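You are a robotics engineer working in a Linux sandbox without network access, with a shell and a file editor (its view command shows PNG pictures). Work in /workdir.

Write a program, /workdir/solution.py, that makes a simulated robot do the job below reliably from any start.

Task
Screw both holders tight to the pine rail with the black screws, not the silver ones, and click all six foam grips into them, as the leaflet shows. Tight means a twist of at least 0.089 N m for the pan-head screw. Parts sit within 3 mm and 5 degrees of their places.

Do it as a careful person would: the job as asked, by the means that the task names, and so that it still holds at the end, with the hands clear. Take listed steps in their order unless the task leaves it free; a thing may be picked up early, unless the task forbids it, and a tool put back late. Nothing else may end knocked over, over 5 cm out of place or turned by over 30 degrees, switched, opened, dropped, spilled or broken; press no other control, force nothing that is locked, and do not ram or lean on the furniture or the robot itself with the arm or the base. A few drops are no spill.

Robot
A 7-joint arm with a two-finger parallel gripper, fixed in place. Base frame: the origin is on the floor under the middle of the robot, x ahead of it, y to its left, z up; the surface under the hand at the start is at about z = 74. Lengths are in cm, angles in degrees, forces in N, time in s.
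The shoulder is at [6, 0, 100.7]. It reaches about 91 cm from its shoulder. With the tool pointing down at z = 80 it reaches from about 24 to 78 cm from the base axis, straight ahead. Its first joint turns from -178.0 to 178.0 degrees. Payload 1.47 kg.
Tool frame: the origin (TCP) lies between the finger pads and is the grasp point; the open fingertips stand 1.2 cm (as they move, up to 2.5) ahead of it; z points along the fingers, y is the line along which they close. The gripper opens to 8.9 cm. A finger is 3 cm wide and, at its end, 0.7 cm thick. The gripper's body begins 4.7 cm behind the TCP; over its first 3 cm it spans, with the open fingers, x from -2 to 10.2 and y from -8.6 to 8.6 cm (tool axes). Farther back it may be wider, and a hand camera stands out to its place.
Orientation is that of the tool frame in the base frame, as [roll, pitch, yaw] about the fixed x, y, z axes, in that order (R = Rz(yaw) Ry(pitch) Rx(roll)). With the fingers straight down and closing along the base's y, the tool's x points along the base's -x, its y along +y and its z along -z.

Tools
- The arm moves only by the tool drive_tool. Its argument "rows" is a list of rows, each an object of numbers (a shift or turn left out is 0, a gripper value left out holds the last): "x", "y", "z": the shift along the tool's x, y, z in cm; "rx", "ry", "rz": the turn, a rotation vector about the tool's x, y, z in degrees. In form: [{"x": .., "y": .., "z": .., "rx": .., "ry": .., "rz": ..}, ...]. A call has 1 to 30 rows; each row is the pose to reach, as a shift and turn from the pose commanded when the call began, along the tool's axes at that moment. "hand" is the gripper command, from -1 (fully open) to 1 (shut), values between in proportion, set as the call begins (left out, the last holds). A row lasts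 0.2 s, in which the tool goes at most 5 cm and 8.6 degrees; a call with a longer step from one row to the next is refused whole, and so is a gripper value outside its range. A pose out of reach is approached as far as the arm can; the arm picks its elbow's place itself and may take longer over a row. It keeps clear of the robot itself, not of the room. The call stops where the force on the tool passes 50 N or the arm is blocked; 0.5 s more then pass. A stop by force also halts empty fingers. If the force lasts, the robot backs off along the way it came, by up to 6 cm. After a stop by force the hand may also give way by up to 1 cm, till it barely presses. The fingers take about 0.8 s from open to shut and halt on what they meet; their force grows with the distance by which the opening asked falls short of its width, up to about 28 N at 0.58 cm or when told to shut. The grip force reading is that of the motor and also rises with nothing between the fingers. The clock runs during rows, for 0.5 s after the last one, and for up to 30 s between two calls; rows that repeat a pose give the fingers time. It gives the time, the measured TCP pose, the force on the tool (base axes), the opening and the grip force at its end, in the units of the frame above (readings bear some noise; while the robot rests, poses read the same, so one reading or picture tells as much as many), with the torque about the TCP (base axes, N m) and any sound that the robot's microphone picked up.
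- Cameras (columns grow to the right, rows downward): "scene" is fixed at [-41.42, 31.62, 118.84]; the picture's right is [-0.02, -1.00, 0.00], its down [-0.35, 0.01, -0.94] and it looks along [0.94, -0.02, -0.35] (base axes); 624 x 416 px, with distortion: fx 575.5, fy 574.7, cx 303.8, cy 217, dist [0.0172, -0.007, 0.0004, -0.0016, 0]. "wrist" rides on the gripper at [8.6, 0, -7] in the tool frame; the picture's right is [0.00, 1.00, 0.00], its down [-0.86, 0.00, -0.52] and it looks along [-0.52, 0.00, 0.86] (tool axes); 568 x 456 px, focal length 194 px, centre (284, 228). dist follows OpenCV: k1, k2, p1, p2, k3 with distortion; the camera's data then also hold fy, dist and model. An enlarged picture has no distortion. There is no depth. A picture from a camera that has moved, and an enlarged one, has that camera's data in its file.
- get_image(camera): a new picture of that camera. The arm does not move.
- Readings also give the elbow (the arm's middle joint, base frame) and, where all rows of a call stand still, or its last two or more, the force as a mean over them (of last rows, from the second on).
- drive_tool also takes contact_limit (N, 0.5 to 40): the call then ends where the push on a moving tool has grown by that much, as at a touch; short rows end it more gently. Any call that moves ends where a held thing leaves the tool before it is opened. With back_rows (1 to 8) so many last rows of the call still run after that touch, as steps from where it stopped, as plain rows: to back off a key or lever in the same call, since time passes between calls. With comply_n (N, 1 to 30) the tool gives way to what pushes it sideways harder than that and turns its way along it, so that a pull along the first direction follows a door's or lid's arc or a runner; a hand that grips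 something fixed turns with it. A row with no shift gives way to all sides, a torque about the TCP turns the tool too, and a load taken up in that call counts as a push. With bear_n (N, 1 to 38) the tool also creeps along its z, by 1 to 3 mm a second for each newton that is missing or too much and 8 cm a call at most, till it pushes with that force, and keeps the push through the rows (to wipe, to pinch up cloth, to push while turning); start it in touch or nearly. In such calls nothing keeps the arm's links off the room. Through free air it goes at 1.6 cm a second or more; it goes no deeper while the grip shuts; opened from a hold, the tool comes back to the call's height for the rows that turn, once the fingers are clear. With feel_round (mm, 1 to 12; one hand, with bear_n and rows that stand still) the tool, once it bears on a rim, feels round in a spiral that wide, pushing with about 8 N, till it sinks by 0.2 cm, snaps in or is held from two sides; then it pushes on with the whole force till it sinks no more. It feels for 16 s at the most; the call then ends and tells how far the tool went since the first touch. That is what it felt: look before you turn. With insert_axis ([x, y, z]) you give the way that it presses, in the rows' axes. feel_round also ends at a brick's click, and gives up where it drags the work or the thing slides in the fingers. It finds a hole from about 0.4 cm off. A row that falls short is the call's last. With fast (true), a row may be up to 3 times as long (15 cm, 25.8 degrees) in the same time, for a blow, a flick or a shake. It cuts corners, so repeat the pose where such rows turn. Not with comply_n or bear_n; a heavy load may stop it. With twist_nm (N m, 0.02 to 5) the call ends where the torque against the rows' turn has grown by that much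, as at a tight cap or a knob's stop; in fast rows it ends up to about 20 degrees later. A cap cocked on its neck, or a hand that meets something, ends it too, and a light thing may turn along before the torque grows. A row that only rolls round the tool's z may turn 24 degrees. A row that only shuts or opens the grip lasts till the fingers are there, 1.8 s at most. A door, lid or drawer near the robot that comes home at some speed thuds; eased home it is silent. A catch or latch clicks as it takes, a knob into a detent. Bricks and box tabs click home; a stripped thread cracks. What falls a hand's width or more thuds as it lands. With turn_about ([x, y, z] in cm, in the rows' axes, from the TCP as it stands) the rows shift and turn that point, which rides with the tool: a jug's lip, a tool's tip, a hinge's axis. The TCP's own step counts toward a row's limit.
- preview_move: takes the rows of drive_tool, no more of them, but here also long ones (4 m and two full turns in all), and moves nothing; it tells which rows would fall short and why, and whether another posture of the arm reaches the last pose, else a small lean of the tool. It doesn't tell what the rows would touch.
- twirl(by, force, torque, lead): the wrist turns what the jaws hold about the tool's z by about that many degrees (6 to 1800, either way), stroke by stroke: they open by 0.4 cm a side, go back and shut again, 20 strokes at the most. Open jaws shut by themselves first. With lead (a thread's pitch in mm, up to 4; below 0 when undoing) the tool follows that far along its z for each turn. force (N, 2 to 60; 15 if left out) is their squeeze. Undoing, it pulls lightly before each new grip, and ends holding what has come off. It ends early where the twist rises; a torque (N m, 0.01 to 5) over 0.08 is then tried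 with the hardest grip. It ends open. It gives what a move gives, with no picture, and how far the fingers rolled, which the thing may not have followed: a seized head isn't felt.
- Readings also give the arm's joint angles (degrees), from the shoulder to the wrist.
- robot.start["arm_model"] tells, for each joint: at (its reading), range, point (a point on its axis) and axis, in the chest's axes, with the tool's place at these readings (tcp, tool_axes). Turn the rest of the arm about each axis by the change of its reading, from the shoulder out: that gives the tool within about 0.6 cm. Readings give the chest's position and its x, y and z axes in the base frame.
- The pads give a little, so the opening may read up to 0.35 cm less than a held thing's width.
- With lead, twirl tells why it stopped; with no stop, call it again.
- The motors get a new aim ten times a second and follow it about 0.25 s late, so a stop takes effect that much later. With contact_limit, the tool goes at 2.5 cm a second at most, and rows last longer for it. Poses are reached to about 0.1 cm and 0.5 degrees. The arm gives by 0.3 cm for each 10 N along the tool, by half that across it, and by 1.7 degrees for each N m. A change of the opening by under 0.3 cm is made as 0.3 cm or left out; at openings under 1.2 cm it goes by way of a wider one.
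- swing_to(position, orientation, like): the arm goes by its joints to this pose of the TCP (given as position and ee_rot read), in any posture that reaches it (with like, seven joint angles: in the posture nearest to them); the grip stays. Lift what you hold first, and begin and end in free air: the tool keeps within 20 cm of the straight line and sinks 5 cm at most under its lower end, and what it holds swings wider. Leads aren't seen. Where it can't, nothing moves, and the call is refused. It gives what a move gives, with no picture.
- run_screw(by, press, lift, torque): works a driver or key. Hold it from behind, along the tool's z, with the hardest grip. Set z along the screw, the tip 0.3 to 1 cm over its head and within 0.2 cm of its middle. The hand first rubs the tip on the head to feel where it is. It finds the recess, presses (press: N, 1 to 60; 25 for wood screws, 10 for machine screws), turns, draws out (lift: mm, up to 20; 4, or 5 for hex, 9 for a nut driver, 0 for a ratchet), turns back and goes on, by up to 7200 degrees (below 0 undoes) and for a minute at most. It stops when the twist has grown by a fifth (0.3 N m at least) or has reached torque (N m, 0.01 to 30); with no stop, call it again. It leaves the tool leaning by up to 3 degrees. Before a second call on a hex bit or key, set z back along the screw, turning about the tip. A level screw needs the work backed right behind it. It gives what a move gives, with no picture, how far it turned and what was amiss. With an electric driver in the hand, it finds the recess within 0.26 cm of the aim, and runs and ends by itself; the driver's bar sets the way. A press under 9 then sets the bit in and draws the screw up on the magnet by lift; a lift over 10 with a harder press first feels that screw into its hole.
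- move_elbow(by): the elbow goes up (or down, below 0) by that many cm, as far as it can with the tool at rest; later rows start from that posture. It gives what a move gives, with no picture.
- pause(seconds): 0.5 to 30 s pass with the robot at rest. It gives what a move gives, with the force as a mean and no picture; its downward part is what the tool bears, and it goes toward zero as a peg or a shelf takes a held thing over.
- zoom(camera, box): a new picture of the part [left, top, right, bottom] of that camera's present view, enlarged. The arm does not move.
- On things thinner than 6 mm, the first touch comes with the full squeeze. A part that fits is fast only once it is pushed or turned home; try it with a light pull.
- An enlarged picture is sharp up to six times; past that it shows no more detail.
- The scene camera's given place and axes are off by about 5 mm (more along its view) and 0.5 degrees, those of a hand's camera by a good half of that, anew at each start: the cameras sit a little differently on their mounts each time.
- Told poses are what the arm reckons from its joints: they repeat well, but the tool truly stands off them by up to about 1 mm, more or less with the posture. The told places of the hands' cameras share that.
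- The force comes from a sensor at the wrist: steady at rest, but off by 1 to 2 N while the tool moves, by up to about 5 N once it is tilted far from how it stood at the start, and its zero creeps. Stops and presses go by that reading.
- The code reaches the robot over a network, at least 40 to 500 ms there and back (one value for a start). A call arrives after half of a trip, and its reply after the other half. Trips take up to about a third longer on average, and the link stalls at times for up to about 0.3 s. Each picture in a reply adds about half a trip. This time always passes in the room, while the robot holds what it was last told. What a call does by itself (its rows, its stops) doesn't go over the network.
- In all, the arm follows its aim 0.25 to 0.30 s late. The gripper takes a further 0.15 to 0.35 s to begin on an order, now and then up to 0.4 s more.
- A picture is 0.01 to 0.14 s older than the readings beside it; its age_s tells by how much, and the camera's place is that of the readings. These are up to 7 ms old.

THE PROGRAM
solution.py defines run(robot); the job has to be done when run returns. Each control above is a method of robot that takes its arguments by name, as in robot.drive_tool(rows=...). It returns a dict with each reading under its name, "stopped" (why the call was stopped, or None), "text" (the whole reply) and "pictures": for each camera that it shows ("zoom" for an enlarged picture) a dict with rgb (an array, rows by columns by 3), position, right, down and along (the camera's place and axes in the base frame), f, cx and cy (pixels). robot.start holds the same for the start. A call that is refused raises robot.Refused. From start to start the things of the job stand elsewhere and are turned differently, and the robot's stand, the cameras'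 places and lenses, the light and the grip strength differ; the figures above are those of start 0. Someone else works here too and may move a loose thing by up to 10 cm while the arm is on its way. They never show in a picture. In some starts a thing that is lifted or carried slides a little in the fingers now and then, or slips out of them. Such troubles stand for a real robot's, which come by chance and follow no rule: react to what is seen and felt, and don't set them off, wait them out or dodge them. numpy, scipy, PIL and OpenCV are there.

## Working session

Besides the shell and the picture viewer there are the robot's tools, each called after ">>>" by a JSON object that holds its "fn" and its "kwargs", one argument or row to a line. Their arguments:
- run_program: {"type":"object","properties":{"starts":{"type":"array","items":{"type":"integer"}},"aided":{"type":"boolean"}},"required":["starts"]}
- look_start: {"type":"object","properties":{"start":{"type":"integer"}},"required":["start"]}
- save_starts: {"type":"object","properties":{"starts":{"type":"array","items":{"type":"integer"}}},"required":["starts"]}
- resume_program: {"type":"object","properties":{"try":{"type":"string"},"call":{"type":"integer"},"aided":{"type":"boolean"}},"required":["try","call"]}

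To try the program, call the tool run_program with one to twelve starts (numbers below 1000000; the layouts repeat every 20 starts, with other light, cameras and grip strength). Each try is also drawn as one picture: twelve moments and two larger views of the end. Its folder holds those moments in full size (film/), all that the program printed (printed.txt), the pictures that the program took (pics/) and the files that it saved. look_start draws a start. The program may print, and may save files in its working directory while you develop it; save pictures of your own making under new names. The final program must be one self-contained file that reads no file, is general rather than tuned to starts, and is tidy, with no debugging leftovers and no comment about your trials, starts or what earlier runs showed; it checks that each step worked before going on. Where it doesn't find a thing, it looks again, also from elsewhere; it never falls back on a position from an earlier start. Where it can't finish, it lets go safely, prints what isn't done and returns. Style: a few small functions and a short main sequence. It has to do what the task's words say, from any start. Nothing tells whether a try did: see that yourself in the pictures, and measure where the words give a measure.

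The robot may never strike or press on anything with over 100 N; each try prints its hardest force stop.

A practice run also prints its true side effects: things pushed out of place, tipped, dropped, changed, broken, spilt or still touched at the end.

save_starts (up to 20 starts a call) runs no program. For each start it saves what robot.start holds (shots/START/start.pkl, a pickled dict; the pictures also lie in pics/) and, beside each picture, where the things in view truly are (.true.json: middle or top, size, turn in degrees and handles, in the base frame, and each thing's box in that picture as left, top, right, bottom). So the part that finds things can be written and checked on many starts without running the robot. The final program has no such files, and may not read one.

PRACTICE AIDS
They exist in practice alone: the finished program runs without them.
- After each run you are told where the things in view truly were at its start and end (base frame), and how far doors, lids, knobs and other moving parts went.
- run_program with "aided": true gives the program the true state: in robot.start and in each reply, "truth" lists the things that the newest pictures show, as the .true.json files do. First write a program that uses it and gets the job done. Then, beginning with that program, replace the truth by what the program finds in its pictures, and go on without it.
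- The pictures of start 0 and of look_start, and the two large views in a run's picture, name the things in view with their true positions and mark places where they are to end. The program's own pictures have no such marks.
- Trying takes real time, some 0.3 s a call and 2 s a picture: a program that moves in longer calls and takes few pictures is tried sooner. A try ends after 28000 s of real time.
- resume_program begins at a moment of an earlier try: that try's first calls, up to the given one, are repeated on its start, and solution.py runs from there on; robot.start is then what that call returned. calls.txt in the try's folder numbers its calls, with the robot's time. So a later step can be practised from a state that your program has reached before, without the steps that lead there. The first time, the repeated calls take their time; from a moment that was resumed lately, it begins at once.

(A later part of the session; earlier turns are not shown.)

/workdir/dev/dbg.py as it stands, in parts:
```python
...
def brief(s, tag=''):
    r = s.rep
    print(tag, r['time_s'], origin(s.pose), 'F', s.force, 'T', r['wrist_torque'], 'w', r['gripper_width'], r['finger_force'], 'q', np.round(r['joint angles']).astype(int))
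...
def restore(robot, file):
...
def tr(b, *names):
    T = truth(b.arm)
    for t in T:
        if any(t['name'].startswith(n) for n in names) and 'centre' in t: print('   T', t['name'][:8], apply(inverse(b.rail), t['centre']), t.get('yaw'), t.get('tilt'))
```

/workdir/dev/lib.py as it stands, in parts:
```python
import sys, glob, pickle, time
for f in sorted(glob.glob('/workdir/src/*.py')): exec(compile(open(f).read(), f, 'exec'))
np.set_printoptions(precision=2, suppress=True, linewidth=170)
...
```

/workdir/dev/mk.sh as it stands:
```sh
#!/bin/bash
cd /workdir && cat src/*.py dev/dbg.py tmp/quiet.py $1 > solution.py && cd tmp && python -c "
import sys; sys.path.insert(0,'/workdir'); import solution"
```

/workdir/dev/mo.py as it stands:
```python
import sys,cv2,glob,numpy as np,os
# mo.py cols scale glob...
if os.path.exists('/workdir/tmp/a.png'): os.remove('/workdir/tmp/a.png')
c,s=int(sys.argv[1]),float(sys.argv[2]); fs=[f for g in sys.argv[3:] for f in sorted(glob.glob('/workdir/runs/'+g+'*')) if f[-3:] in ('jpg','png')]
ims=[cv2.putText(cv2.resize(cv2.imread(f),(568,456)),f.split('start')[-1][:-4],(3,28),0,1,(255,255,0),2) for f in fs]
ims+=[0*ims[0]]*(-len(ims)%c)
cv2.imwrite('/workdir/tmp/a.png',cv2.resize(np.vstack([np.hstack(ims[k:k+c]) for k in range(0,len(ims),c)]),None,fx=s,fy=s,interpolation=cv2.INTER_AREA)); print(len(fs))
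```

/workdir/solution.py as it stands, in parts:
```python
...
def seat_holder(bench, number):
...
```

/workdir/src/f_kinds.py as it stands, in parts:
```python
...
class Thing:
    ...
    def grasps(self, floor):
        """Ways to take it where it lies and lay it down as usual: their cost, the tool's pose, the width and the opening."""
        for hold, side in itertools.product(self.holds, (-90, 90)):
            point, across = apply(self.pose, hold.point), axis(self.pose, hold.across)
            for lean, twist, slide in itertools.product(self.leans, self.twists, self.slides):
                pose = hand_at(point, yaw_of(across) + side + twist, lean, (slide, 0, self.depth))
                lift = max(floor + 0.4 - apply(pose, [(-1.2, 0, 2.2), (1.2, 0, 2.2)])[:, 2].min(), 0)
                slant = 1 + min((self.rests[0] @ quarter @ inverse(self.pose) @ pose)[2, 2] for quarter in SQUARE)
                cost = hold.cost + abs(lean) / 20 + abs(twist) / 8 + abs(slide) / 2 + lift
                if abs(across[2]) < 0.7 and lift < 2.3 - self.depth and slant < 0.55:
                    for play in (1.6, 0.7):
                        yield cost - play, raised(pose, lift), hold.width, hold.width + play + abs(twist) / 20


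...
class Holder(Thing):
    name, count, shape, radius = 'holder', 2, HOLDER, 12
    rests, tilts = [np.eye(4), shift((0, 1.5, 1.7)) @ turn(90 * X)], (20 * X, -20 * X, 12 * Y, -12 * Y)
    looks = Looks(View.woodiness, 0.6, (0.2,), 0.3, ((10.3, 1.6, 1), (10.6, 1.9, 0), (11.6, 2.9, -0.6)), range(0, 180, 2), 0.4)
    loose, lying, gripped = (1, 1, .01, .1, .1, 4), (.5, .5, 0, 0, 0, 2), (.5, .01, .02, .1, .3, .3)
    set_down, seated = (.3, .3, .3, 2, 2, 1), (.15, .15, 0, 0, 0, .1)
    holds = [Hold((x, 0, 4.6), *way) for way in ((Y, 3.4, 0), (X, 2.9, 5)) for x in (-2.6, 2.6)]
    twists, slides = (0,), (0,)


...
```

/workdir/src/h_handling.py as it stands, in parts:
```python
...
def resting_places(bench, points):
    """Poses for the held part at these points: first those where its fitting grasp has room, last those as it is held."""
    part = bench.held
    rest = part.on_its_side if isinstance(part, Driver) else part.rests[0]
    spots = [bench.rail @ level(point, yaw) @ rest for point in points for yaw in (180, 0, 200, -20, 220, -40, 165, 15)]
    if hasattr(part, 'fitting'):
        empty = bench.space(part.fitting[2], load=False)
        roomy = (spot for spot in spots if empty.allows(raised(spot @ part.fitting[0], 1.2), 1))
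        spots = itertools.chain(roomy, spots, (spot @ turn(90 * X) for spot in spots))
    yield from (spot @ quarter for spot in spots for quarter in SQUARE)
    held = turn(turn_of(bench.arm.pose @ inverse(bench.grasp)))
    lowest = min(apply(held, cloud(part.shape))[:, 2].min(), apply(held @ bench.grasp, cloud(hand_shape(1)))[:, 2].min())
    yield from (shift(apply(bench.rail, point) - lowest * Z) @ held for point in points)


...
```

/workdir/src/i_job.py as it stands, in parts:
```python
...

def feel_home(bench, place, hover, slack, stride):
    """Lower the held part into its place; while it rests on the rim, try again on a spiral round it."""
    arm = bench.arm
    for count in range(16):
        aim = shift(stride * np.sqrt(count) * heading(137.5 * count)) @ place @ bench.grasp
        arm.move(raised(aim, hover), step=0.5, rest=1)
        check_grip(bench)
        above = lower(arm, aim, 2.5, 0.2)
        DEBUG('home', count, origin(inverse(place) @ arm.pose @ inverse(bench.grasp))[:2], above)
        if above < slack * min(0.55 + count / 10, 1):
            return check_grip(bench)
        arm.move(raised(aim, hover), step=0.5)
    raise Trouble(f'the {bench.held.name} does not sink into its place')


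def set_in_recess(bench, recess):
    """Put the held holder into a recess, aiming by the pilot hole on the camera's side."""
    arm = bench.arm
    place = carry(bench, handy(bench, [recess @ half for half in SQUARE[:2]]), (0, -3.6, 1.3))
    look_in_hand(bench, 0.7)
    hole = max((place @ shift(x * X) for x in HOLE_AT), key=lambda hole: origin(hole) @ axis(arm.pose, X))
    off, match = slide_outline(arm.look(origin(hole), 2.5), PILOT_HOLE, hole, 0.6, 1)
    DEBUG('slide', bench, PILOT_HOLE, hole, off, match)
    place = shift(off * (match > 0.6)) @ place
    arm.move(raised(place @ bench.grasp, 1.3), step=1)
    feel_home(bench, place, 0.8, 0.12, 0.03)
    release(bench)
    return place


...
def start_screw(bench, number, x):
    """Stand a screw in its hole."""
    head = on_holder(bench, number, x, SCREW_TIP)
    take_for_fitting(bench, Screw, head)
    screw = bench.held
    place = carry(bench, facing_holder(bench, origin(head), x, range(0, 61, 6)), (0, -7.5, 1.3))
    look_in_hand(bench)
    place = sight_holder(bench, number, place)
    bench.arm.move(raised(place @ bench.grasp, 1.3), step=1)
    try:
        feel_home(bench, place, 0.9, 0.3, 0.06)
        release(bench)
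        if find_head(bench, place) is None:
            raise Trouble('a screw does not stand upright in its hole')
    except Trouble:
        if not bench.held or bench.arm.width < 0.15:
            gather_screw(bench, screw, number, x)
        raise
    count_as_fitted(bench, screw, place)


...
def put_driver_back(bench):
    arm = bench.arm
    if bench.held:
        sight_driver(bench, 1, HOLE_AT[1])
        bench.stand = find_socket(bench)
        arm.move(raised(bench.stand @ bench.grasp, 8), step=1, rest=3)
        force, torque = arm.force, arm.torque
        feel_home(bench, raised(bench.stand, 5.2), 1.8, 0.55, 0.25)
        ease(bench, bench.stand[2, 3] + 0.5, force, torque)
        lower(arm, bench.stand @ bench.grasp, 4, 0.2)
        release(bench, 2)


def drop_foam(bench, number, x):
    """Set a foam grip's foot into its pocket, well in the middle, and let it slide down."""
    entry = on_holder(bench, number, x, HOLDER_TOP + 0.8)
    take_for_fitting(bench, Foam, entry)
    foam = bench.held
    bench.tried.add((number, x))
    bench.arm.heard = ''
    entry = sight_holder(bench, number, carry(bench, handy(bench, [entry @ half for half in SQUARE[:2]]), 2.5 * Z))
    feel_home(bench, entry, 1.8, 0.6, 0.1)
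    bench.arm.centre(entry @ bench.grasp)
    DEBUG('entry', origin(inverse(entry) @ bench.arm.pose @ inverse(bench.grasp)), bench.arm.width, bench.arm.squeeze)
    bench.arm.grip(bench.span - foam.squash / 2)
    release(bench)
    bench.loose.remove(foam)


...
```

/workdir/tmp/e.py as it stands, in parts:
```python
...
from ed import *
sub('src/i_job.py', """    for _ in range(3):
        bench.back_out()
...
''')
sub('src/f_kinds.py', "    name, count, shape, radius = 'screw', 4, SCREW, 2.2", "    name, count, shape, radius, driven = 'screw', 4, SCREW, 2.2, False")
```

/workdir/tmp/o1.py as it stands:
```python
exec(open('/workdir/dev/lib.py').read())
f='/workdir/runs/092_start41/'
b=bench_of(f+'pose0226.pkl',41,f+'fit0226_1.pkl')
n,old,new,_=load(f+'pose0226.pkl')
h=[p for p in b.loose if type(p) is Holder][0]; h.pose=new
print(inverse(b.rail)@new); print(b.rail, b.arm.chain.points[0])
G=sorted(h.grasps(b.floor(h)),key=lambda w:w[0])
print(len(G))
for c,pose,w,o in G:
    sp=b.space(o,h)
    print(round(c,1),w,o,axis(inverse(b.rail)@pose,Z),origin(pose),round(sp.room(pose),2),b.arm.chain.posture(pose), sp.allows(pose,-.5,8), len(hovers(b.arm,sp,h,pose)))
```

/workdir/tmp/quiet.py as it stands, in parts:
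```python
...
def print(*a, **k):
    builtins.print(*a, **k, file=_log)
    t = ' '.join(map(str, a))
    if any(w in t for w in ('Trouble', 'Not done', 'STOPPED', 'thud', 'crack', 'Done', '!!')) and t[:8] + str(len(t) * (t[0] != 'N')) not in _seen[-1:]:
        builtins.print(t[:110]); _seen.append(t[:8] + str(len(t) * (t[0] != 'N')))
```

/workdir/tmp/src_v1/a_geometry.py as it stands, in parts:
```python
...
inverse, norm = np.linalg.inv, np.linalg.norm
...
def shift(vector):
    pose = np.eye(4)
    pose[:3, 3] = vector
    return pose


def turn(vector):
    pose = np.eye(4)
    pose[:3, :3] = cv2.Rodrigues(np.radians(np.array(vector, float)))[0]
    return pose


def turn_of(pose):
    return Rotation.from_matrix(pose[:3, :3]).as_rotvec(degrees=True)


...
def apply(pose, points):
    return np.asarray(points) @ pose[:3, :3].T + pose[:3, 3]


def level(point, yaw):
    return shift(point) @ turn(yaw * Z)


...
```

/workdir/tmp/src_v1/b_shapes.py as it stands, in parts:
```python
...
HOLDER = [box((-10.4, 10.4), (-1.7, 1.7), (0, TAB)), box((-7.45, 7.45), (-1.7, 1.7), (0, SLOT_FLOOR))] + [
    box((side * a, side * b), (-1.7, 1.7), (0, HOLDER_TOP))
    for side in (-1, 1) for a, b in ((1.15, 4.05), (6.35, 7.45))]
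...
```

```bash
cd /workdir && for s in 40 41 42 43 44 45 46 47 48 50 51 52; do echo -n "$s: "; awk '/hole0/{f=1;n=0;h=$0} f&&/home/{n++; a=a" "$NF} f&&/seated|Trouble/{printf "%s |%s || ", h, a; f=0; a=""}' runs/092_start$s/log.txt | cut -c1-330; echo; done
```

```text
40:   hole0126 [0.04 0.02] 0.97 | 0.25 0.03 ||   hole0157 [0.02 0.02] 0.98 | 0.01 || 

41:   hole0095 [0.06 0.  ] 0.99 | 0.02 || 

42:   hole0115 [ 0.02 -0.04] 0.98 | 0.02 ||   hole0151 [0.04 0.  ] 0.97 | 0.4 0.28 0.01 || 

43:   hole0097 [ 0.02 -0.02] 0.98 | -0.01 ||   hole0129 [0.02 0.  ] 0.96 | 0.28 0.29 0.29 0.28 0.0 || 

44:   hole0095 [-0.02  0.  ] 0.99 | -0.02 ||   hole0126 [0.04 0.02] 0.95 | 0.04 || 

45:   hole0089 [0.04 0.02] 0.95 | 0.02 ||   hole0122 [ 0.04 -0.02] 0.95 | 0.75 0.19 0.35 0.45 0.4 0.15 0.44 0.44 0.24 0.25 0.31 0.44 0.33 0.54 0.46 0.44 ||   hole0249 [-0.06  0.02] 0.96 | 0.29 0.28 0.28 -0.01 || 

46:   hole0165 [ 0.08 -0.02] 0.99 | -0.02 ||   hole0197 [0.   0.04] 0.96 | -0.0 || 

47:   hole0095 [ 0.   -0.02] 0.99 | 0.77 0.81 0.68 0.67 0.77 0.64 0.54 0.57 0.41 0.47 0.47 0.58 0.41 0.46 0.66 0.46 ||   hole0216 [-0.04 -0.04] 0.98 | 0.05 ||   hole0248 [ 0.   -0.02] 0.97 | 0.01 || 

48:   hole0180 [ 0.02 -0.02] 0.99 | 0.01 ||   hole0211 [ 0.06 -0.02] 0.95 | 0.31 0.03 || 

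50:   hole0096 [ 0.02 -0.02] 0.98 | -0.0 ||   hole0129 [ 0.04 -0.02] 0.96 | -0.0 || 

51:   hole0114 [ 0.02 -0.02] 0.98 | 0.8 0.74 0.49 0.67 0.42 0.45 0.43 0.43 0.4 0.41 0.09 ||   hole0189 [-0.04  0.  ] 0.99 | 0.26 0.29 0.27 -0.01 ||   hole0290 [-0.02  0.  ] 0.99 | 0.03 || 

52:   hole0100 [-0.02  0.  ] 0.99 | 0.29 0.2 -0.0 ||   hole0143 [0.04 0.  ] 0.96 | -0.01 || 
```

```bash
cd /workdir && awk '$1>=88 && $1<=115' runs/092_start47/trace.txt | cut -c1-170; echo; awk '$1>=108 && $1<=125' runs/092_start51/trace.txt | cut -c1-170; grep -v "^  ease\|^  scores" runs/092_start47/log.txt | head -8 | cut -c1-200
```

```text
88 drive 104.2 n7 h c2.5 p[38.28, 18.11, 79.98] F[0.0, 0.1, -0.1] w5.0 f0.0 
89 drive 106.5 n5 h1.0 c p[38.29, 18.12, 80.01] F[0.0, -0.2, -0.4] w3.43 f27.8 
90 drive 107.7 n3 h c p[38.23, 18.09, 81.99] F[0.2, 0.0, -0.8] w3.43 f27.6 
91 drive 108.8 n2 h c p[38.22, 18.05, 85.03] F[0.1, 0.2, -0.8] w3.43 f28.3 
92 drive 110.8 n7 h c p[47.13, 28.44, 85.02] F[0.1, -0.1, -0.8] w3.43 f27.9 
93 drive 111.9 n2 h c6 p[47.06, 28.45, 84.85] F[0.4, 0.0, -0.7] w3.43 f27.8 
96 drive 113.6 n4 h c p[49.55, 30.92, 84.82] F[0.1, -0.2, -0.9] w3.43 f27.7 
97 drive 114.8 n3 h c p[49.58, 30.93, 84.33] F[0.1, -0.1, -0.8] w3.43 f28.4 
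98 drive 116.0 n1 h c2.5 p[49.59, 30.93, 84.28] F[-0.2, -0.4, -0.8] w3.43 f28.4 stopped in row 1: the force on the tool changed by
99 drive 116.8 n1 h c p[49.58, 30.95, 84.31] F[0.2, -0.2, 0.0] w3.43 f27.6 
100 drive 117.8 n2 h c p[49.52, 31.07, 84.35] F[0.0, -0.3, 0.2] w3.43 f27.6 
101 drive 118.9 n1 h c2.5 p[49.52, 31.04, 84.32] F[0.2, 0.0, -0.1] w3.43 f27.5 stopped in row 1: the force on the tool changed by
102 drive 119.7 n1 h c p[49.65, 30.99, 84.37] F[0.1, -0.5, 0.7] w3.43 f28.3 
103 drive 120.8 n2 h c p[49.58, 30.88, 84.31] F[0.1, 0.1, 0.6] w3.43 f27.3 
104 drive 121.9 n1 h c2.5 p[49.58, 30.96, 84.19] F[0.1, 0.0, 0.7] w3.43 f28.2 stopped in row 1: the force on the tool changed by
105 drive 122.7 n1 h c p[49.56, 30.86, 84.36] F[0.9, 0.5, 0.9] w3.43 f27.8 
106 drive 123.8 n2 h c p[49.6, 30.92, 84.28] F[0.1, 0.2, 1.1] w3.43 f27.7 
107 drive 125.0 n1 h c2.5 p[49.61, 31.06, 84.18] F[-0.3, 0.0, 0.9] w3.43 f27.6 stopped in row 1: the force on the tool changed by
108 drive 125.8 n1 h c p[49.62, 30.9, 84.35] F[0.6, -0.5, 0.7] w3.43 f28.2 
109 drive 126.9 n2 h c p[49.5, 30.99, 84.28] F[-0.5, 0.1, 0.6] w3.43 f28.0 
110 drive 127.9 n1 h c2.5 p[49.58, 30.95, 84.28] F[0.3, -0.6, 0.4] w3.43 f27.9 stopped in row 1: the force on the tool changed by
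111 drive 128.8 n1 h c p[49.48, 30.99, 84.28] F[0.2, -0.2, 0.1] w3.43 f28.5 
112 drive 129.8 n2 h c p[49.56, 30.96, 84.29] F[0.1, 0.5, -0.3] w3.43 f27.8 
113 drive 131.1 n1 h c2.5 p[49.74, 30.84, 84.15] F[0.4, -0.5, 0.0] w3.43 f28.0 stopped in row 1: the force on the tool changed by
114 drive 131.9 n1 h c p[49.65, 30.97, 84.35] F[0.1, -0.3, 0.4] w3.43 f27.9 
115 drive 133.0 n2 h c p[49.5, 31.0, 84.2] F[0.0, 0.1, -0.3] w3.43 f27.6 

108 drive 183.4 n5 h1.0 c p[42.79, 23.83, 80.09] F[0.3, 0.2, 0.3] w3.45 f27.5 
109 drive 184.9 n3 h c p[42.78, 23.81, 82.05] F[0.0, 0.2, -0.2] w3.45 f27.7 
110 drive 186.5 n3 h c p[42.79, 23.81, 88.98] F[0.5, 0.1, -0.4] w3.45 f27.8 
111 drive 188.6 n6 h c p[54.28, 28.34, 89.04] F[0.3, 0.8, 0.1] w3.45 f27.4 
112 drive 191.4 n3 h c6 p[54.23, 28.18, 84.85] F[0.1, -0.1, -0.5] w3.45 f27.0 
115 drive 194.4 n4 h c p[56.78, 30.93, 84.87] F[0.2, 0.4, -0.4] w3.45 f27.4 
116 drive 195.7 n2 h c p[56.81, 30.86, 84.4] F[0.1, 0.6, -0.4] w3.45 f27.9 
117 drive 197.1 n1 h c2.5 p[56.88, 30.87, 84.38] F[0.2, 0.3, -0.1] w3.45 f27.7 stopped in row 1: the force on the tool changed by
118 drive 198.3 n1 h c p[56.75, 30.88, 84.3] F[0.5, 0.1, -0.2] w3.45 f27.8 
119 drive 199.6 n2 h c p[56.76, 30.8, 84.44] F[0.2, 0.4, -0.1] w3.45 f27.4 
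120 drive 201.0 n1 h c2.5 p[56.77, 30.89, 84.32] F[0.5, 0.3, -0.2] w3.45 f27.6 stopped in row 1: the force on the tool changed by
121 drive 202.1 n1 h c p[56.82, 30.79, 84.37] F[0.1, 0.6, -0.4] w3.45 f28.0 
122 drive 203.5 n2 h c p[56.77, 30.85, 84.47] F[0.3, 0.4, -0.4] w3.45 f27.3 
123 drive 204.6 n1 h c2.5 p[56.8, 30.89, 84.08] F[0.3, 0.7, 0.8] w3.45 f28.0 
124 drive 206.3 n9 h c2.5 p[56.8, 30.85, 84.07] F[0.8, 0.8, 0.8] w3.45 f27.6 stopped in row 4: the force on the tool changed by
125 drive 207.4 n1 h c p[56.8, 30.76, 84.33] F[0.8, 0.6, -0.1] w3.45 f27.8 
  calibrated 18 [-0.15 -0.11 -0.05 -0.3  -0.21  0.01 -1.18 -0.16 -0.04 -0.03] 0.11
survey 75 leafle 1,17; screwd 36,8; holder 10,-18 -11,-19; foam g -43,12 -11,8 -29,10 -36,-5 -39,4 -45,-5; screw 40,-7 17,-10 24,-22 8,-9;
STAGE look_over call 75 time 82.1 cpu 6
STAGE clear_jig call 75 time 82.1 cpu 6
  fit 81 holder 2 0.79 [-0.18  0.14 -0.  ] [-0.  0.  0.] err [ 0.01  0.03 -0.05] tilt 0 yaw -48
  take holder -1.6 0 3.4 5.0 [ 0.  0. -1.]
  fit 85 holder 1 0.87 [-0.03  0.   -0.  ] [-0. -0.  0.] err [ 0.02  0.01 -0.05] tilt 0 yaw -48
  lowered -0.07
```

```bash
cd /workdir && F="^  ease\|^  scores\|travel off"; grep -v "$F" runs/092_start45/log.txt | cut -c1-130 | grep -B9 -A6 "stand upright" | head -24; echo ==; grep -v "$F" runs/092_start47/log.txt | cut -c1-130 | grep -B20 -A1 "grip does not sink" | tr '\n' ';' | cut -c1-1200; echo; echo ==;  grep -v "$F" runs/092_start50/log.txt | cut -c1-130 | grep -B8 -A8 "not tight" | head -24
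```

```text
STAGE seat_holder 1 call 272 time 327.0 cpu 11
  fit 279 screw 2 0.69 [0.03 0.06 0.04] [-0. -0.  0.] err [ 0.01  0.03 -0.03] tilt 81 yaw 74
  fit 279 screw 2 0.79 [-0.07  0.    0.  ] [  1.  -1. -15.] err [0.   0.04 0.02] tilt 81 yaw 74
  fit 283 screw 1 0.76 [-0.01 -0.   -0.03] [ 1.  0. -0.] err [-0.03  0.04 -0.03] tilt 81 yaw 74
  lowered 0.11
  fit 291 screw H 0.95 [-0.01 -0.    0.06] [ 2.  1. -0.] err [-0.08 -0.05 -0.01] tilt 3 yaw 16
  fit 292 holder 1 0.93 [0.09 0.1  0.  ] [ 0.  0. -0.] err [-0.16 -0.03 -0.05] tilt 0 yaw -0
  home 0 [0.06 0.04] -0.03
  head0299 [-0.18 -0.2 ] 0.12
Trouble: a screw does not stand upright in its hole.
    313 heard: thud
    313 STOPPED stopped in row 7: the held thing left the tool; the commanded pose is now the measured one
Trouble: stopped in row 7: the held thing left the tool; the commanded pose is now the measured one.
survey 354 leafle -3,19; screwd 34,7; holder ; foam g -49,14 -17,-17 -8,-23 -37,3 -8,11 -26,-17; screw 46,-23 18,-15 22,-13 -9,-10
  fit 364 screw 2 0.87 [0.02 0.02 0.12] [ 2. -0. -0.] err [-0.07  0.04 -0.  ] tilt 81 yaw -26
  take screw -1.6 0 0.9 2.5 [-0.  0. -1.]
==
  notch [ 0.03  0.55  0.09 -0.1 ];  fit 1083 foam g 1 0.78 [ 0.02 -0.05  0.  ] [ 0.  0. -0.] err [-0.02 -0.02  0.  ] tilt 90 yaw 0;  lowered 0.0;  fit 1092 holder 1 1.0 [-0.04  0.    0.  ] [ 0.  0. -0.] err [-0.03  0.02 -0.04] tilt 0 yaw 0;  home 0 [0.01 0.03] 0.51;  home 1 [0.   0.02] 0.84;  home 2 [ 0.13 -0.05] 1.52;  home 3 [-0.05  0.18] 1.6;  home 4 [ 0.01 -0.07] 1.3;  home 5 [0.29 0.09] 1.73;  home 6 [-0.24  0.1 ] 1.72;  home 7 [ 0.07 -0.18] 1.58;  home 8 [0.09 0.3 ] 1.69;  home 9 [-0.32 -0.15] 1.69;  home 10 [ 0.33 -0.02] 1.72;  home 11 [-0.15  0.26] 1.7;  home 12 [-0.06 -0.28] 1.69;  home 13 [0.26 0.24] 1.71;  home 14 [-0.41  0.09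] 1.7;  home 15 [ 0.29 -0.26] 1.73;Trouble: the foam grip does not sink into its place.;    1143 STOPPED stopped in row 29: the held thing left the tool; the commanded pose is now the measured one;

==
  pressing 1 -0.07 [-0.91 -0.79  5.58] [-0.14 -0.08 -0.13]
  pressing 2 -0.21 [-0.87 -0.65  7.33] [-0.12 -0.13 -0.12]
  pressing 3 -0.51 [-0.6  -0.73  8.05] [-0.13 -0.14 -0.11]
  pressing 4 -0.8 [-0.9  -0.62  8.21] [-0.07 -0.06 -0.08]
  pressing 5 -1.09 [-0.42 -0.79  8.27] [-0.1  -0.16 -0.09]
    472 heard: click
  pressing 6 -1.24 [-0.68 -0.55  8.92] [-0.05 -0.07 -0.03]
  press -1.3 [-0.68 -0.55  8.92] 0.07
  !! not tight
  fit 482 screwd H 0.83 [-0.34  0.01 -0.  ] [0. 1. 0.] err [-0.06  0.11 -0.16] tilt 0 yaw -69
  tip0484 [0.06 0.2 ] 0.71
  fit 486 holder 1 0.7 [ 0.02 -0.02  0.  ] [ 0.  0. -0.] err [ 0.12 -0.1  -0.04] tilt 0 yaw 0
  head0487 [-0.18 -0.3 ] 0.11
  touch -0.39 [ 0.03 -0.13 -0.39]
  touch -0.37 [ 0.13 -0.07 -0.36]
  touch -0.37 [ 0.05  0.12 -0.37]
  pressing 0 0.0 [ 0.33  0.08 -0.01] [-0.02 -0.11 -0.11]
```

```bash
cd /workdir && python - <<'E'
import glob,re
for f in sorted(glob.glob('runs/0[6-9]*/log.txt')):
    L=open(f).read().split('\n'); seq=[]; foam=False
    for i,l in enumerate(L):
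        if 'foam g 1' in l: foam=True; seq=[]
        if ' screw 1' in l or 'holder H' in l or 'screwd' in l and 'fit' in l: foam=False
        if foam and l.startswith('  home'): seq.append(float(l.split()[-1]))
        if foam and seq and (l.startswith('STAGE') or l.startswith('Trouble')):
            if len(seq)>1 or seq[0]>0.2: print(f[5:-8],seq[:8],[x[2:] for x in L[max(0,i-14):i] if x.startswith('  top') or x.startswith('  foam')][-2:], l[:30])
            seq=[];foam=False
E
python dev/mo.py 3 1 092_start45/head0299 092_start45/fit0291_0 092_start45/fit0292_0
```

```text
062_start23 [1.08, -0.09] [] STAGE drop_foam 1 -5.2 call 74
062_start28 [0.27] [] STAGE drop_foam 0 5.2 call 730
062_start35 [0.51] [] STAGE drop_foam 0 -5.2 call 10
062_start35 [1.2, -0.17] ['foam err [ 0.04 -0.03  0.03] tilt 0'] STAGE drop_foam 0 0.0 call 105
062_start35 [1.38, 0.16] [] STAGE drop_foam 0 5.2 call 111
062_start35 [1.25, 1.24, 1.25, 1.24, 1.2, 1.24, 1.16, 1.14] [] STAGE drop_foam 1 5.2 call 136
072_start25 [1.01, 0.19] [] STAGE drop_foam 0 5.2 call 627
072_start27 [0.62, 1.02, 0.97, 0.94, 0.59] [] STAGE drop_foam 0 -5.2 call 60
072_start27 [0.38] [] STAGE drop_foam 0 0.0 call 770
072_start34 [1.5, 1.48, 1.49, 1.47, 1.36, 1.5, 1.17, 1.5] [] STAGE drop_foam 1 0.0 call 976
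072_start39 [1.38, 1.36, 1.36, 1.29, 1.3, 1.23, 1.29, 1.23] [] Trouble: the foam grip does no
072_start49 [0.52] [] STAGE drop_foam 1 0.0 call 802
092_start42 [1.06, 0.59, 0.08] ['top 0.05', 'foam err [0.05 0.16 0.1 ] tilt 0 yaw 0'] STAGE fit_foam 0 0.0 call 620 
092_start43 [1.37, -0.17] ['top -0.06', 'foam err [ 0.   -0.03  0.1 ] tilt 0 yaw 0'] STAGE fit_foam 0 0.0 call 635 
092_start45 [0.62, 1.2, -0.01] ['top -0.03', 'foam err [-0.08 -0.07  0.05] tilt 0 yaw -0'] STAGE fit_foam 0 0.0 call 942 
092_start45 [0.51, -0.2] ['top -0.03', 'foam err [-0.09  0.02  0.05] tilt 0 yaw -0'] STAGE fit_foam 1 0.0 call 1185
092_start46 [1.14, 0.33] ['top -0.2', 'foam err [-0.09 -0.16  0.07] tilt 0 yaw 1'] STAGE fit_foam 0 -5.2 call 598
092_start46 [1.12, 0.81, 1.14, -0.24] ['top -0.31', 'foam err [-0.06 -0.07  0.07] tilt 0 yaw -0'] STAGE fit_foam 0 5.2 call 798 
092_start47 [0.51, 0.84, 1.52, 1.6, 1.3, 1.73, 1.72, 1.58] [] Trouble: the foam grip does no
092_start48 [1.06, -0.17] ['top -0.11', 'foam err [-0.02 -0.06  0.1 ] tilt 0 yaw -0'] STAGE fit_foam 0 5.2 call 773 
092_start51 [1.51, 0.14] ['top -0.09', 'foam err [-0.09 -0.01  0.06] tilt 0 yaw 1'] STAGE fit_foam 0 -5.2 call 771
092_start52 [1.08, 1.1, 1.02, 0.11] ['top -0.06', 'foam err [ 0.02 -0.02  0.07] tilt 0 yaw -0'] STAGE fit_foam 0 -5.2 call 628
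092_start52 [1.24, -0.14] ['top -0.11', 'foam err [0.06 0.02 0.07] tilt 0 yaw -0'] STAGE fit_foam 1 5.2 call 914 
3
```

View /workdir/tmp/a.png

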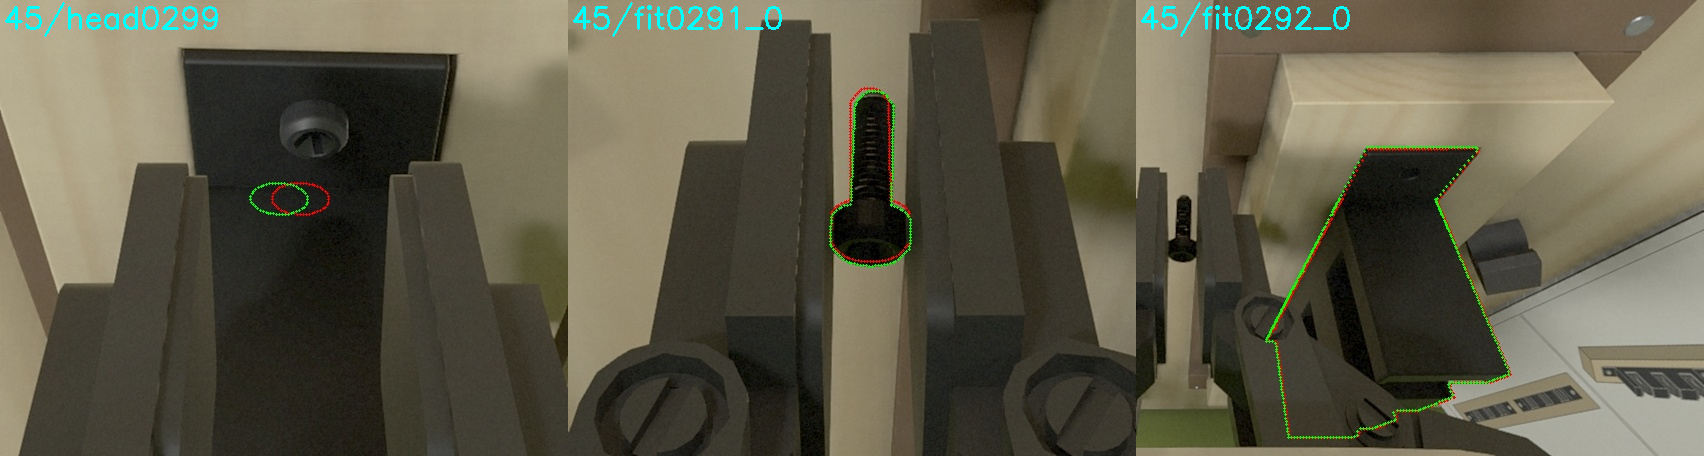

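```bash
cd /workdir && cat dev/ed.py && python - <<'E'
import sys; sys.path.insert(0,'dev')
def sub(f,a,b):
    p='/workdir/src/'+f; s=open(p).read(); assert s.count(a)==1,(f,a,s.count(a)); open(p,'w').write(s.replace(a,b))
sub('f_kinds.py','''        """Ways to take it where it lies and lay it down as usual: their cost, the tool's pose, the width and the opening."""''',
'''        """Ways to take it where it lies: their cost, the tool's pose, the width and the opening."""''')
sub('f_kinds.py','''                cost = hold.cost + abs(lean) / 20 + abs(twist) / 8 + abs(slide) / 2 + lift
                if abs(across[2]) < 0.7 and lift < 2.3 - self.depth and slant < 0.55:''',
'''                cost = hold.cost + abs(lean) / 20 + abs(twist) / 8 + abs(slide) / 2 + lift + 20 * (slant > 0.55)
                if abs(across[2]) < 0.7 and lift < 2.3 - self.depth:''')
sub('f_kinds.py',"name, count, shape, radius = 'holder', 2, HOLDER, 12","name, count, shape, middle, radius = 'holder', 2, HOLDER, 1.5 * Z, 12")
sub('h_handling.py','''    held = turn(turn_of(bench.arm.pose @ inverse(bench.grasp)))
''','''    held = turn(turn_of(bench.arm.pose @ inverse(bench.grasp)))
''')
sub('h_handling.py','''    yield from (shift(apply(bench.rail, point) - lowest * Z) @ held for point in points)''',
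'''    yield from (level(apply(bench.rail, point) - lowest * Z, yaw) @ held for point in points for yaw in (180, 0))''')
sub('i_job.py','''def feel_home(bench, place, hover, slack, stride):
    """Lower the held part into its place; while it rests on the rim, try again on a spiral round it."""''',
'''def feel_home(bench, place, hover, slacks, stride):
    """Lower the held part into its place; while it stops short by over a (growing) slack, try again on a spiral."""''')
sub('i_job.py','above < slack * min(0.55 + count / 10, 1)','above < np.interp(count, (0, 5), slacks)')
sub('i_job.py','feel_home(bench, place, 0.8, 0.12, 0.03)','feel_home(bench, place, 0.8, (0.07, 0.12), 0.03)')
sub('i_job.py','feel_home(bench, place, 0.9, 0.3, 0.06)','feel_home(bench, place, 0.9, (0.16, 0.3), 0.06)')
sub('i_job.py','1.8, 0.55, 0.25)','1.8, (0.3, 0.55), 0.25)')
sub('i_job.py','feel_home(bench, entry, 1.8, 0.6, 0.1)','feel_home(bench, entry, 1.8, (0.6, 0.65), 0.1)')
E
python tmp/o1.py | tail -40 | grep True | head; cat tmp/quiet.py; cat tmp/t.py; sed -n 180,186p runs/092_start41/calls.txt | cut -c1-120
```

```text
def sub(f, *pairs):
    f = '/workdir/' + f; s = open(f).read()
    for a, b in zip(pairs[::2], pairs[1::2]):
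        assert a in s, (f, a)
        s = s.replace(a, b)
    open(f, 'w').write(s)
def cut(f, start, end, new):
    f = '/workdir/' + f; s = open(f).read(); a = s.index(start); b = s.index(end, a + 1) if end else len(s)
    open(f, 'w').write(s[:a] + new + s[b:])
24.2 2.9 4.5 [ 0.01  0.26 -0.97] [32.93 22.59 77.15] 0.72 [ 43.33  -0.49  -0.37 165.04  14.1    0.49 165.15] True 4
24.2 2.9 4.5 [ 0.01  0.26 -0.97] [32.93 22.59 77.15] 0.72 [ 45.18  -0.47  -2.14 165.02  14.64   0.49 -15.31] True 4
24.2 2.9 4.5 [-0.01 -0.26 -0.97] [33.49 23.13 77.15] 0.72 [ 40.61  11.1   -0.13 138.19  -1.13  45.7   -2.36] True 4
24.3 2.9 3.5999999999999996 [ 0. -0. -1.] [29.61 26.62 77.2 ] 0.92 [ 48.43   2.62  -0.01 152.6    0.02  24.77   4.67] True 4
24.3 2.9 3.5999999999999996 [ 0. -0. -1.] [33.21 22.86 77.21] 0.92 [ 40.05   2.55  -0.01 152.69   0.02  24.76  -3.71] True 4
24.9 2.9 4.5 [-0.01 -0.5  -0.87] [30.15 27.13 77.  ] 0.49 [ 47.06  22.46   0.24 122.52   1.88  64.99   2.32] True 4
24.9 2.9 4.5 [-0.01 -0.5  -0.87] [33.75 23.38 77.  ] 0.49 [ 41.11  22.41  -0.19 122.59  -1.47  64.98  -1.84] True 4
25.0 2.9 3.5999999999999996 [ 0.01  0.26 -0.97] [29.33 26.35 77.15] 0.62 [  43.56   -0.35    1.22  164.73  -18.12    0.67 -160.88] True 4
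25.0 2.9 3.5999999999999996 [ 0.01  0.26 -0.97] [29.33 26.35 77.15] 0.62 [ 42.41  -0.36   2.4  164.75 -17.91   0.68  18.95] True 4
25.0 2.9 3.5999999999999996 [-0.01 -0.26 -0.97] [29.89 26.88 77.15] 0.62 [ 47.71  11.16   0.15 138.11   1.46  45.71   2.97] True 4
import builtins, io
_log = open('log.txt', 'w', buffering=1); _seen = []
def print(*a, **k):
    builtins.print(*a, **k, file=_log)
    t = ' '.join(map(str, a))
    if any(w in t for w in ('Trouble', 'Not done', 'STOPPED', 'thud', 'crack', 'Done', '!!')) and t[:8] + str(len(t) * (t[0] != 'N')) not in _seen[-1:]:
        builtins.print(t[:110]); _seen.append(t[:8] + str(len(t) * (t[0] != 'N')))
QUIET = ['hole', 'scores', 'notch', 'fit', 'pressing', 'ease', 'lowered', 'take']
def run(robot):
    b = restore(robot, '/workdir/tmp/075_start102.pkl'); a = b.arm
    b.loose = [p for p in b.loose if not isinstance(p, Screw)]
    for n in (0, 1):
        for x in HOLE_AT: b.fitted.append(Screw(on_holder(b, n, x, SCREW_TIP)))
    find_head(b, b.fitted[-1].pose)
    b.back_out()
    for k in range(3):
        try:
            if k: b.back_out(); empty_hand(b); look_over(b)
            drive_screw(b, 1, 9.3); break
        except Trouble as e: print('Trouble', e); tr(b, 'pan')
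    put_driver_back(b)
    print('gather', gather_screw(b, b.fitted[-1], 1, 9.3)); a.brief()
    b.back_out()
180 234.8 s drive_tool
181 237.3 s drive_tool
182 238.5 s drive_tool
183 239.7 s drive_tool
184 240.9 s drive_tool
185 242.6 s drive_tool
186 249.2 s drive_tool
```

```bash
cd /workdir && cp runs/092_start41/survey0222.pkl tmp/s41.pkl && cat > tmp/t.py <<'E'
QUIET = ['hole', 'scores', 'notch', 'pressing', 'ease', 'lowered']
def run(robot):
    b = restore(robot, '/workdir/tmp/s41.pkl'); a = b.arm
    try: seat_holder(b, 1)
    except Trouble as e: print('Trouble', e); a.brief()
    tr(b, 'three')
E
cat src/*.py dev/dbg.py tmp/t.py > solution.py
```

```text
(no output)
```

>>> {"fn": "resume_program", "kwargs": {
  "try": "092_start41",
  "call": 222,
  "aided": true
}}

```text
start 41: the program ran to its end; ended at 443 s after 94 calls; force stops 0; side effects: none; picture: runs/093_start41/film.png
truly, at the start (base frame, cm): three-slot holder middle [26.2, 31.8, 77.0], turned -53.0 degrees; three-slot holder middle [39.4, 31.9, 77.0], turned 129.0 degrees; foam grip middle [11.0, 62.4, 75.3], turned 130.0 degrees; foam grip middle [31.0, 66.1, 75.3], turned 146.0 degrees; foam grip middle [51.7, 49.0, 75.3], turned 110.0 degrees; foam grip middle [37.4, 60.7, 75.3], turned -138.0 degrees; foam grip middle [25.5, 71.4, 75.3], turned -171.0 degrees; foam grip middle [23.8, 61.9, 75.3], turned 165.0 degrees; pan-head screw middle [54.4, 7.6, 74.4], turned -102.0 degrees; pan-head screw middle [53.5, 17.7, 74.3], turned -113.0 degrees; pan-head screw middle [56.3, 1.8, 74.3], turned -150.0 degrees; rack top rail middle [52.5, 35.1, 75.9], turned -45.0 degrees; boxed screw middle [16.2, 48.4, 74.7], turned -147.0 degrees; boxed screw middle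 [14.3, 46.5, 74.7], turned 85.0 degrees; screw carton middle [13.6, 48.6, 74.8], turned -41.0 degrees; boxed screw middle [13.1, 50.8, 74.7], turned -88.0 degrees
truly, at the end (base frame, cm): three-slot holder middle [60.7, 27.0, 80.5], turned -45.0 degrees; three-slot holder middle [44.4, 43.3, 80.5], turned 135.0 degrees; foam grip middle [11.0, 62.4, 75.3], turned 130.0 degrees; foam grip middle [31.0, 66.1, 75.3], turned 146.0 degrees; foam grip middle [51.7, 49.0, 75.3], turned 110.0 degrees; foam grip middle [37.4, 60.7, 75.3], turned -138.0 degrees; foam grip middle [25.5, 71.4, 75.3], turned -171.0 degrees; foam grip middle [23.8, 61.9, 75.3], turned 165.0 degrees; pan-head screw middle [54.5, 7.6, 74.3], turned -45.0 degrees; pan-head screw middle [53.5, 17.7, 74.3], turned -113.0 degrees; pan-head screw middle [56.3, 1.8, 74.3], turned -150.0 degrees; pan-head screw middle [58.7, 15.5, 74.3], turned -96.0 degrees; electric cross screwdriver middle [82.7, 22.5, 89.9], turned -12.0 degrees; way bar (green end pushed in: it drives in; red: o middle [82.6, 22.1, 84.8], slid to 0.5 (shut -0.5, open 0.5); screw block middle [65.6, 0.8, 75.1], turned -45.0 degrees; rack top rail middle [52.5, 35.1, 75.9], turned -45.0 degrees
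truly, parts that move: way bar (green end pushed in: it drives in; red: o slides from -5 (shut) to 5 (open) mm: 5 at the start, 5 to 5 on the way, 5 at the end; electric cross screwdriver shaft turns from 0 (shut) to 360 (open) degrees: 0 at the start, 0 to 0 on the way, 0 at the end
  fit 5 holder 2 0.31 [-0.16  0.57  1.68] [   2. -127. -127.] err [ 0.21  1.21 -0.04] tilt 90 yaw -1
  fit 5 holder 2 0.48 [0.03 0.78 1.93] [   5. -130. -121.] err [0.12 1.02 0.01] tilt 90 yaw -1
  take holder 23.4 0 2.9 4.5 [ 0. -0. -1.]
  fit 8 holder 1 0.8 [-0.07  0.08  1.13] [ 0. -0.  0.] err [ 0.02 -0.11  0.01] tilt 90 yaw -1
  fit 32 holder 2 0.32 [-0.16 -1.21  0.1 ] [-0. -0.  0.] err [ 0.07 -0.41 -0.22] tilt 8 yaw 0
  fit 32 holder 2 0.96 [-0.15 -1.94  0.43] [-9. -0.  0.] err [ 0.05 -0.12  0.08] tilt 8 yaw 0
  take holder -1.6 0 3.4 5.0 [ 0. -0. -1.]
  fit 36 holder 1 0.85 [ 0.09 -0.08 -0.01] [ 0.  0. -0.] err [-0.03 -0.04  0.08] tilt 8 yaw 0
  fit 51 holder 2 0.76 [-0.02  0.05 -0.18] [-0.  0.  0.] err [-0.06 -0.09 -0.03] tilt 0 yaw -20
  take holder -1.6 0 3.4 5.0 [-0. -0. -1.]
  fit 55 holder 1 0.96 [ 0.05 -0.01  0.  ] [ 0. -0. -0.] err [-0.02 -0.12 -0.03] tilt 0 yaw -20
  fit 64 holder H 0.95 [-0.05  0.   -0.01] [-0.  0. -0.] err [-0.01 -0.07  0.01] tilt 0 yaw 0
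  hole0065 [0.   0.02] 0.98
  home 0 [0.04 0.02] 0.26
  home 1 [ 0.03 -0.07] 0.27
  home 2 [0.08 0.02] 0.29
  home 3 [0.   0.06] -0.01
  fit 91 holder 2 0.7 [ 0.06 -0.13 -0.  ] [-1. -0.  0.] err [ 0.01 -0.09 -0.04] tilt 0 yaw 0
  seated [ 0.01 -0.09  0.08 -0.02] [ 0.05 -0.06 -0.01]
   T three-sl [11.53  0.11  6.53] -45.0 0
   T three-sl [-11.52   0.11   6.53] 135.0 0
```

```bash
cd /workdir && dev/mk.sh; df -h . | tail -1; du -sh runs
```

```text
/dev/vda        252G   15G   67G  19% /
14G	runs
```

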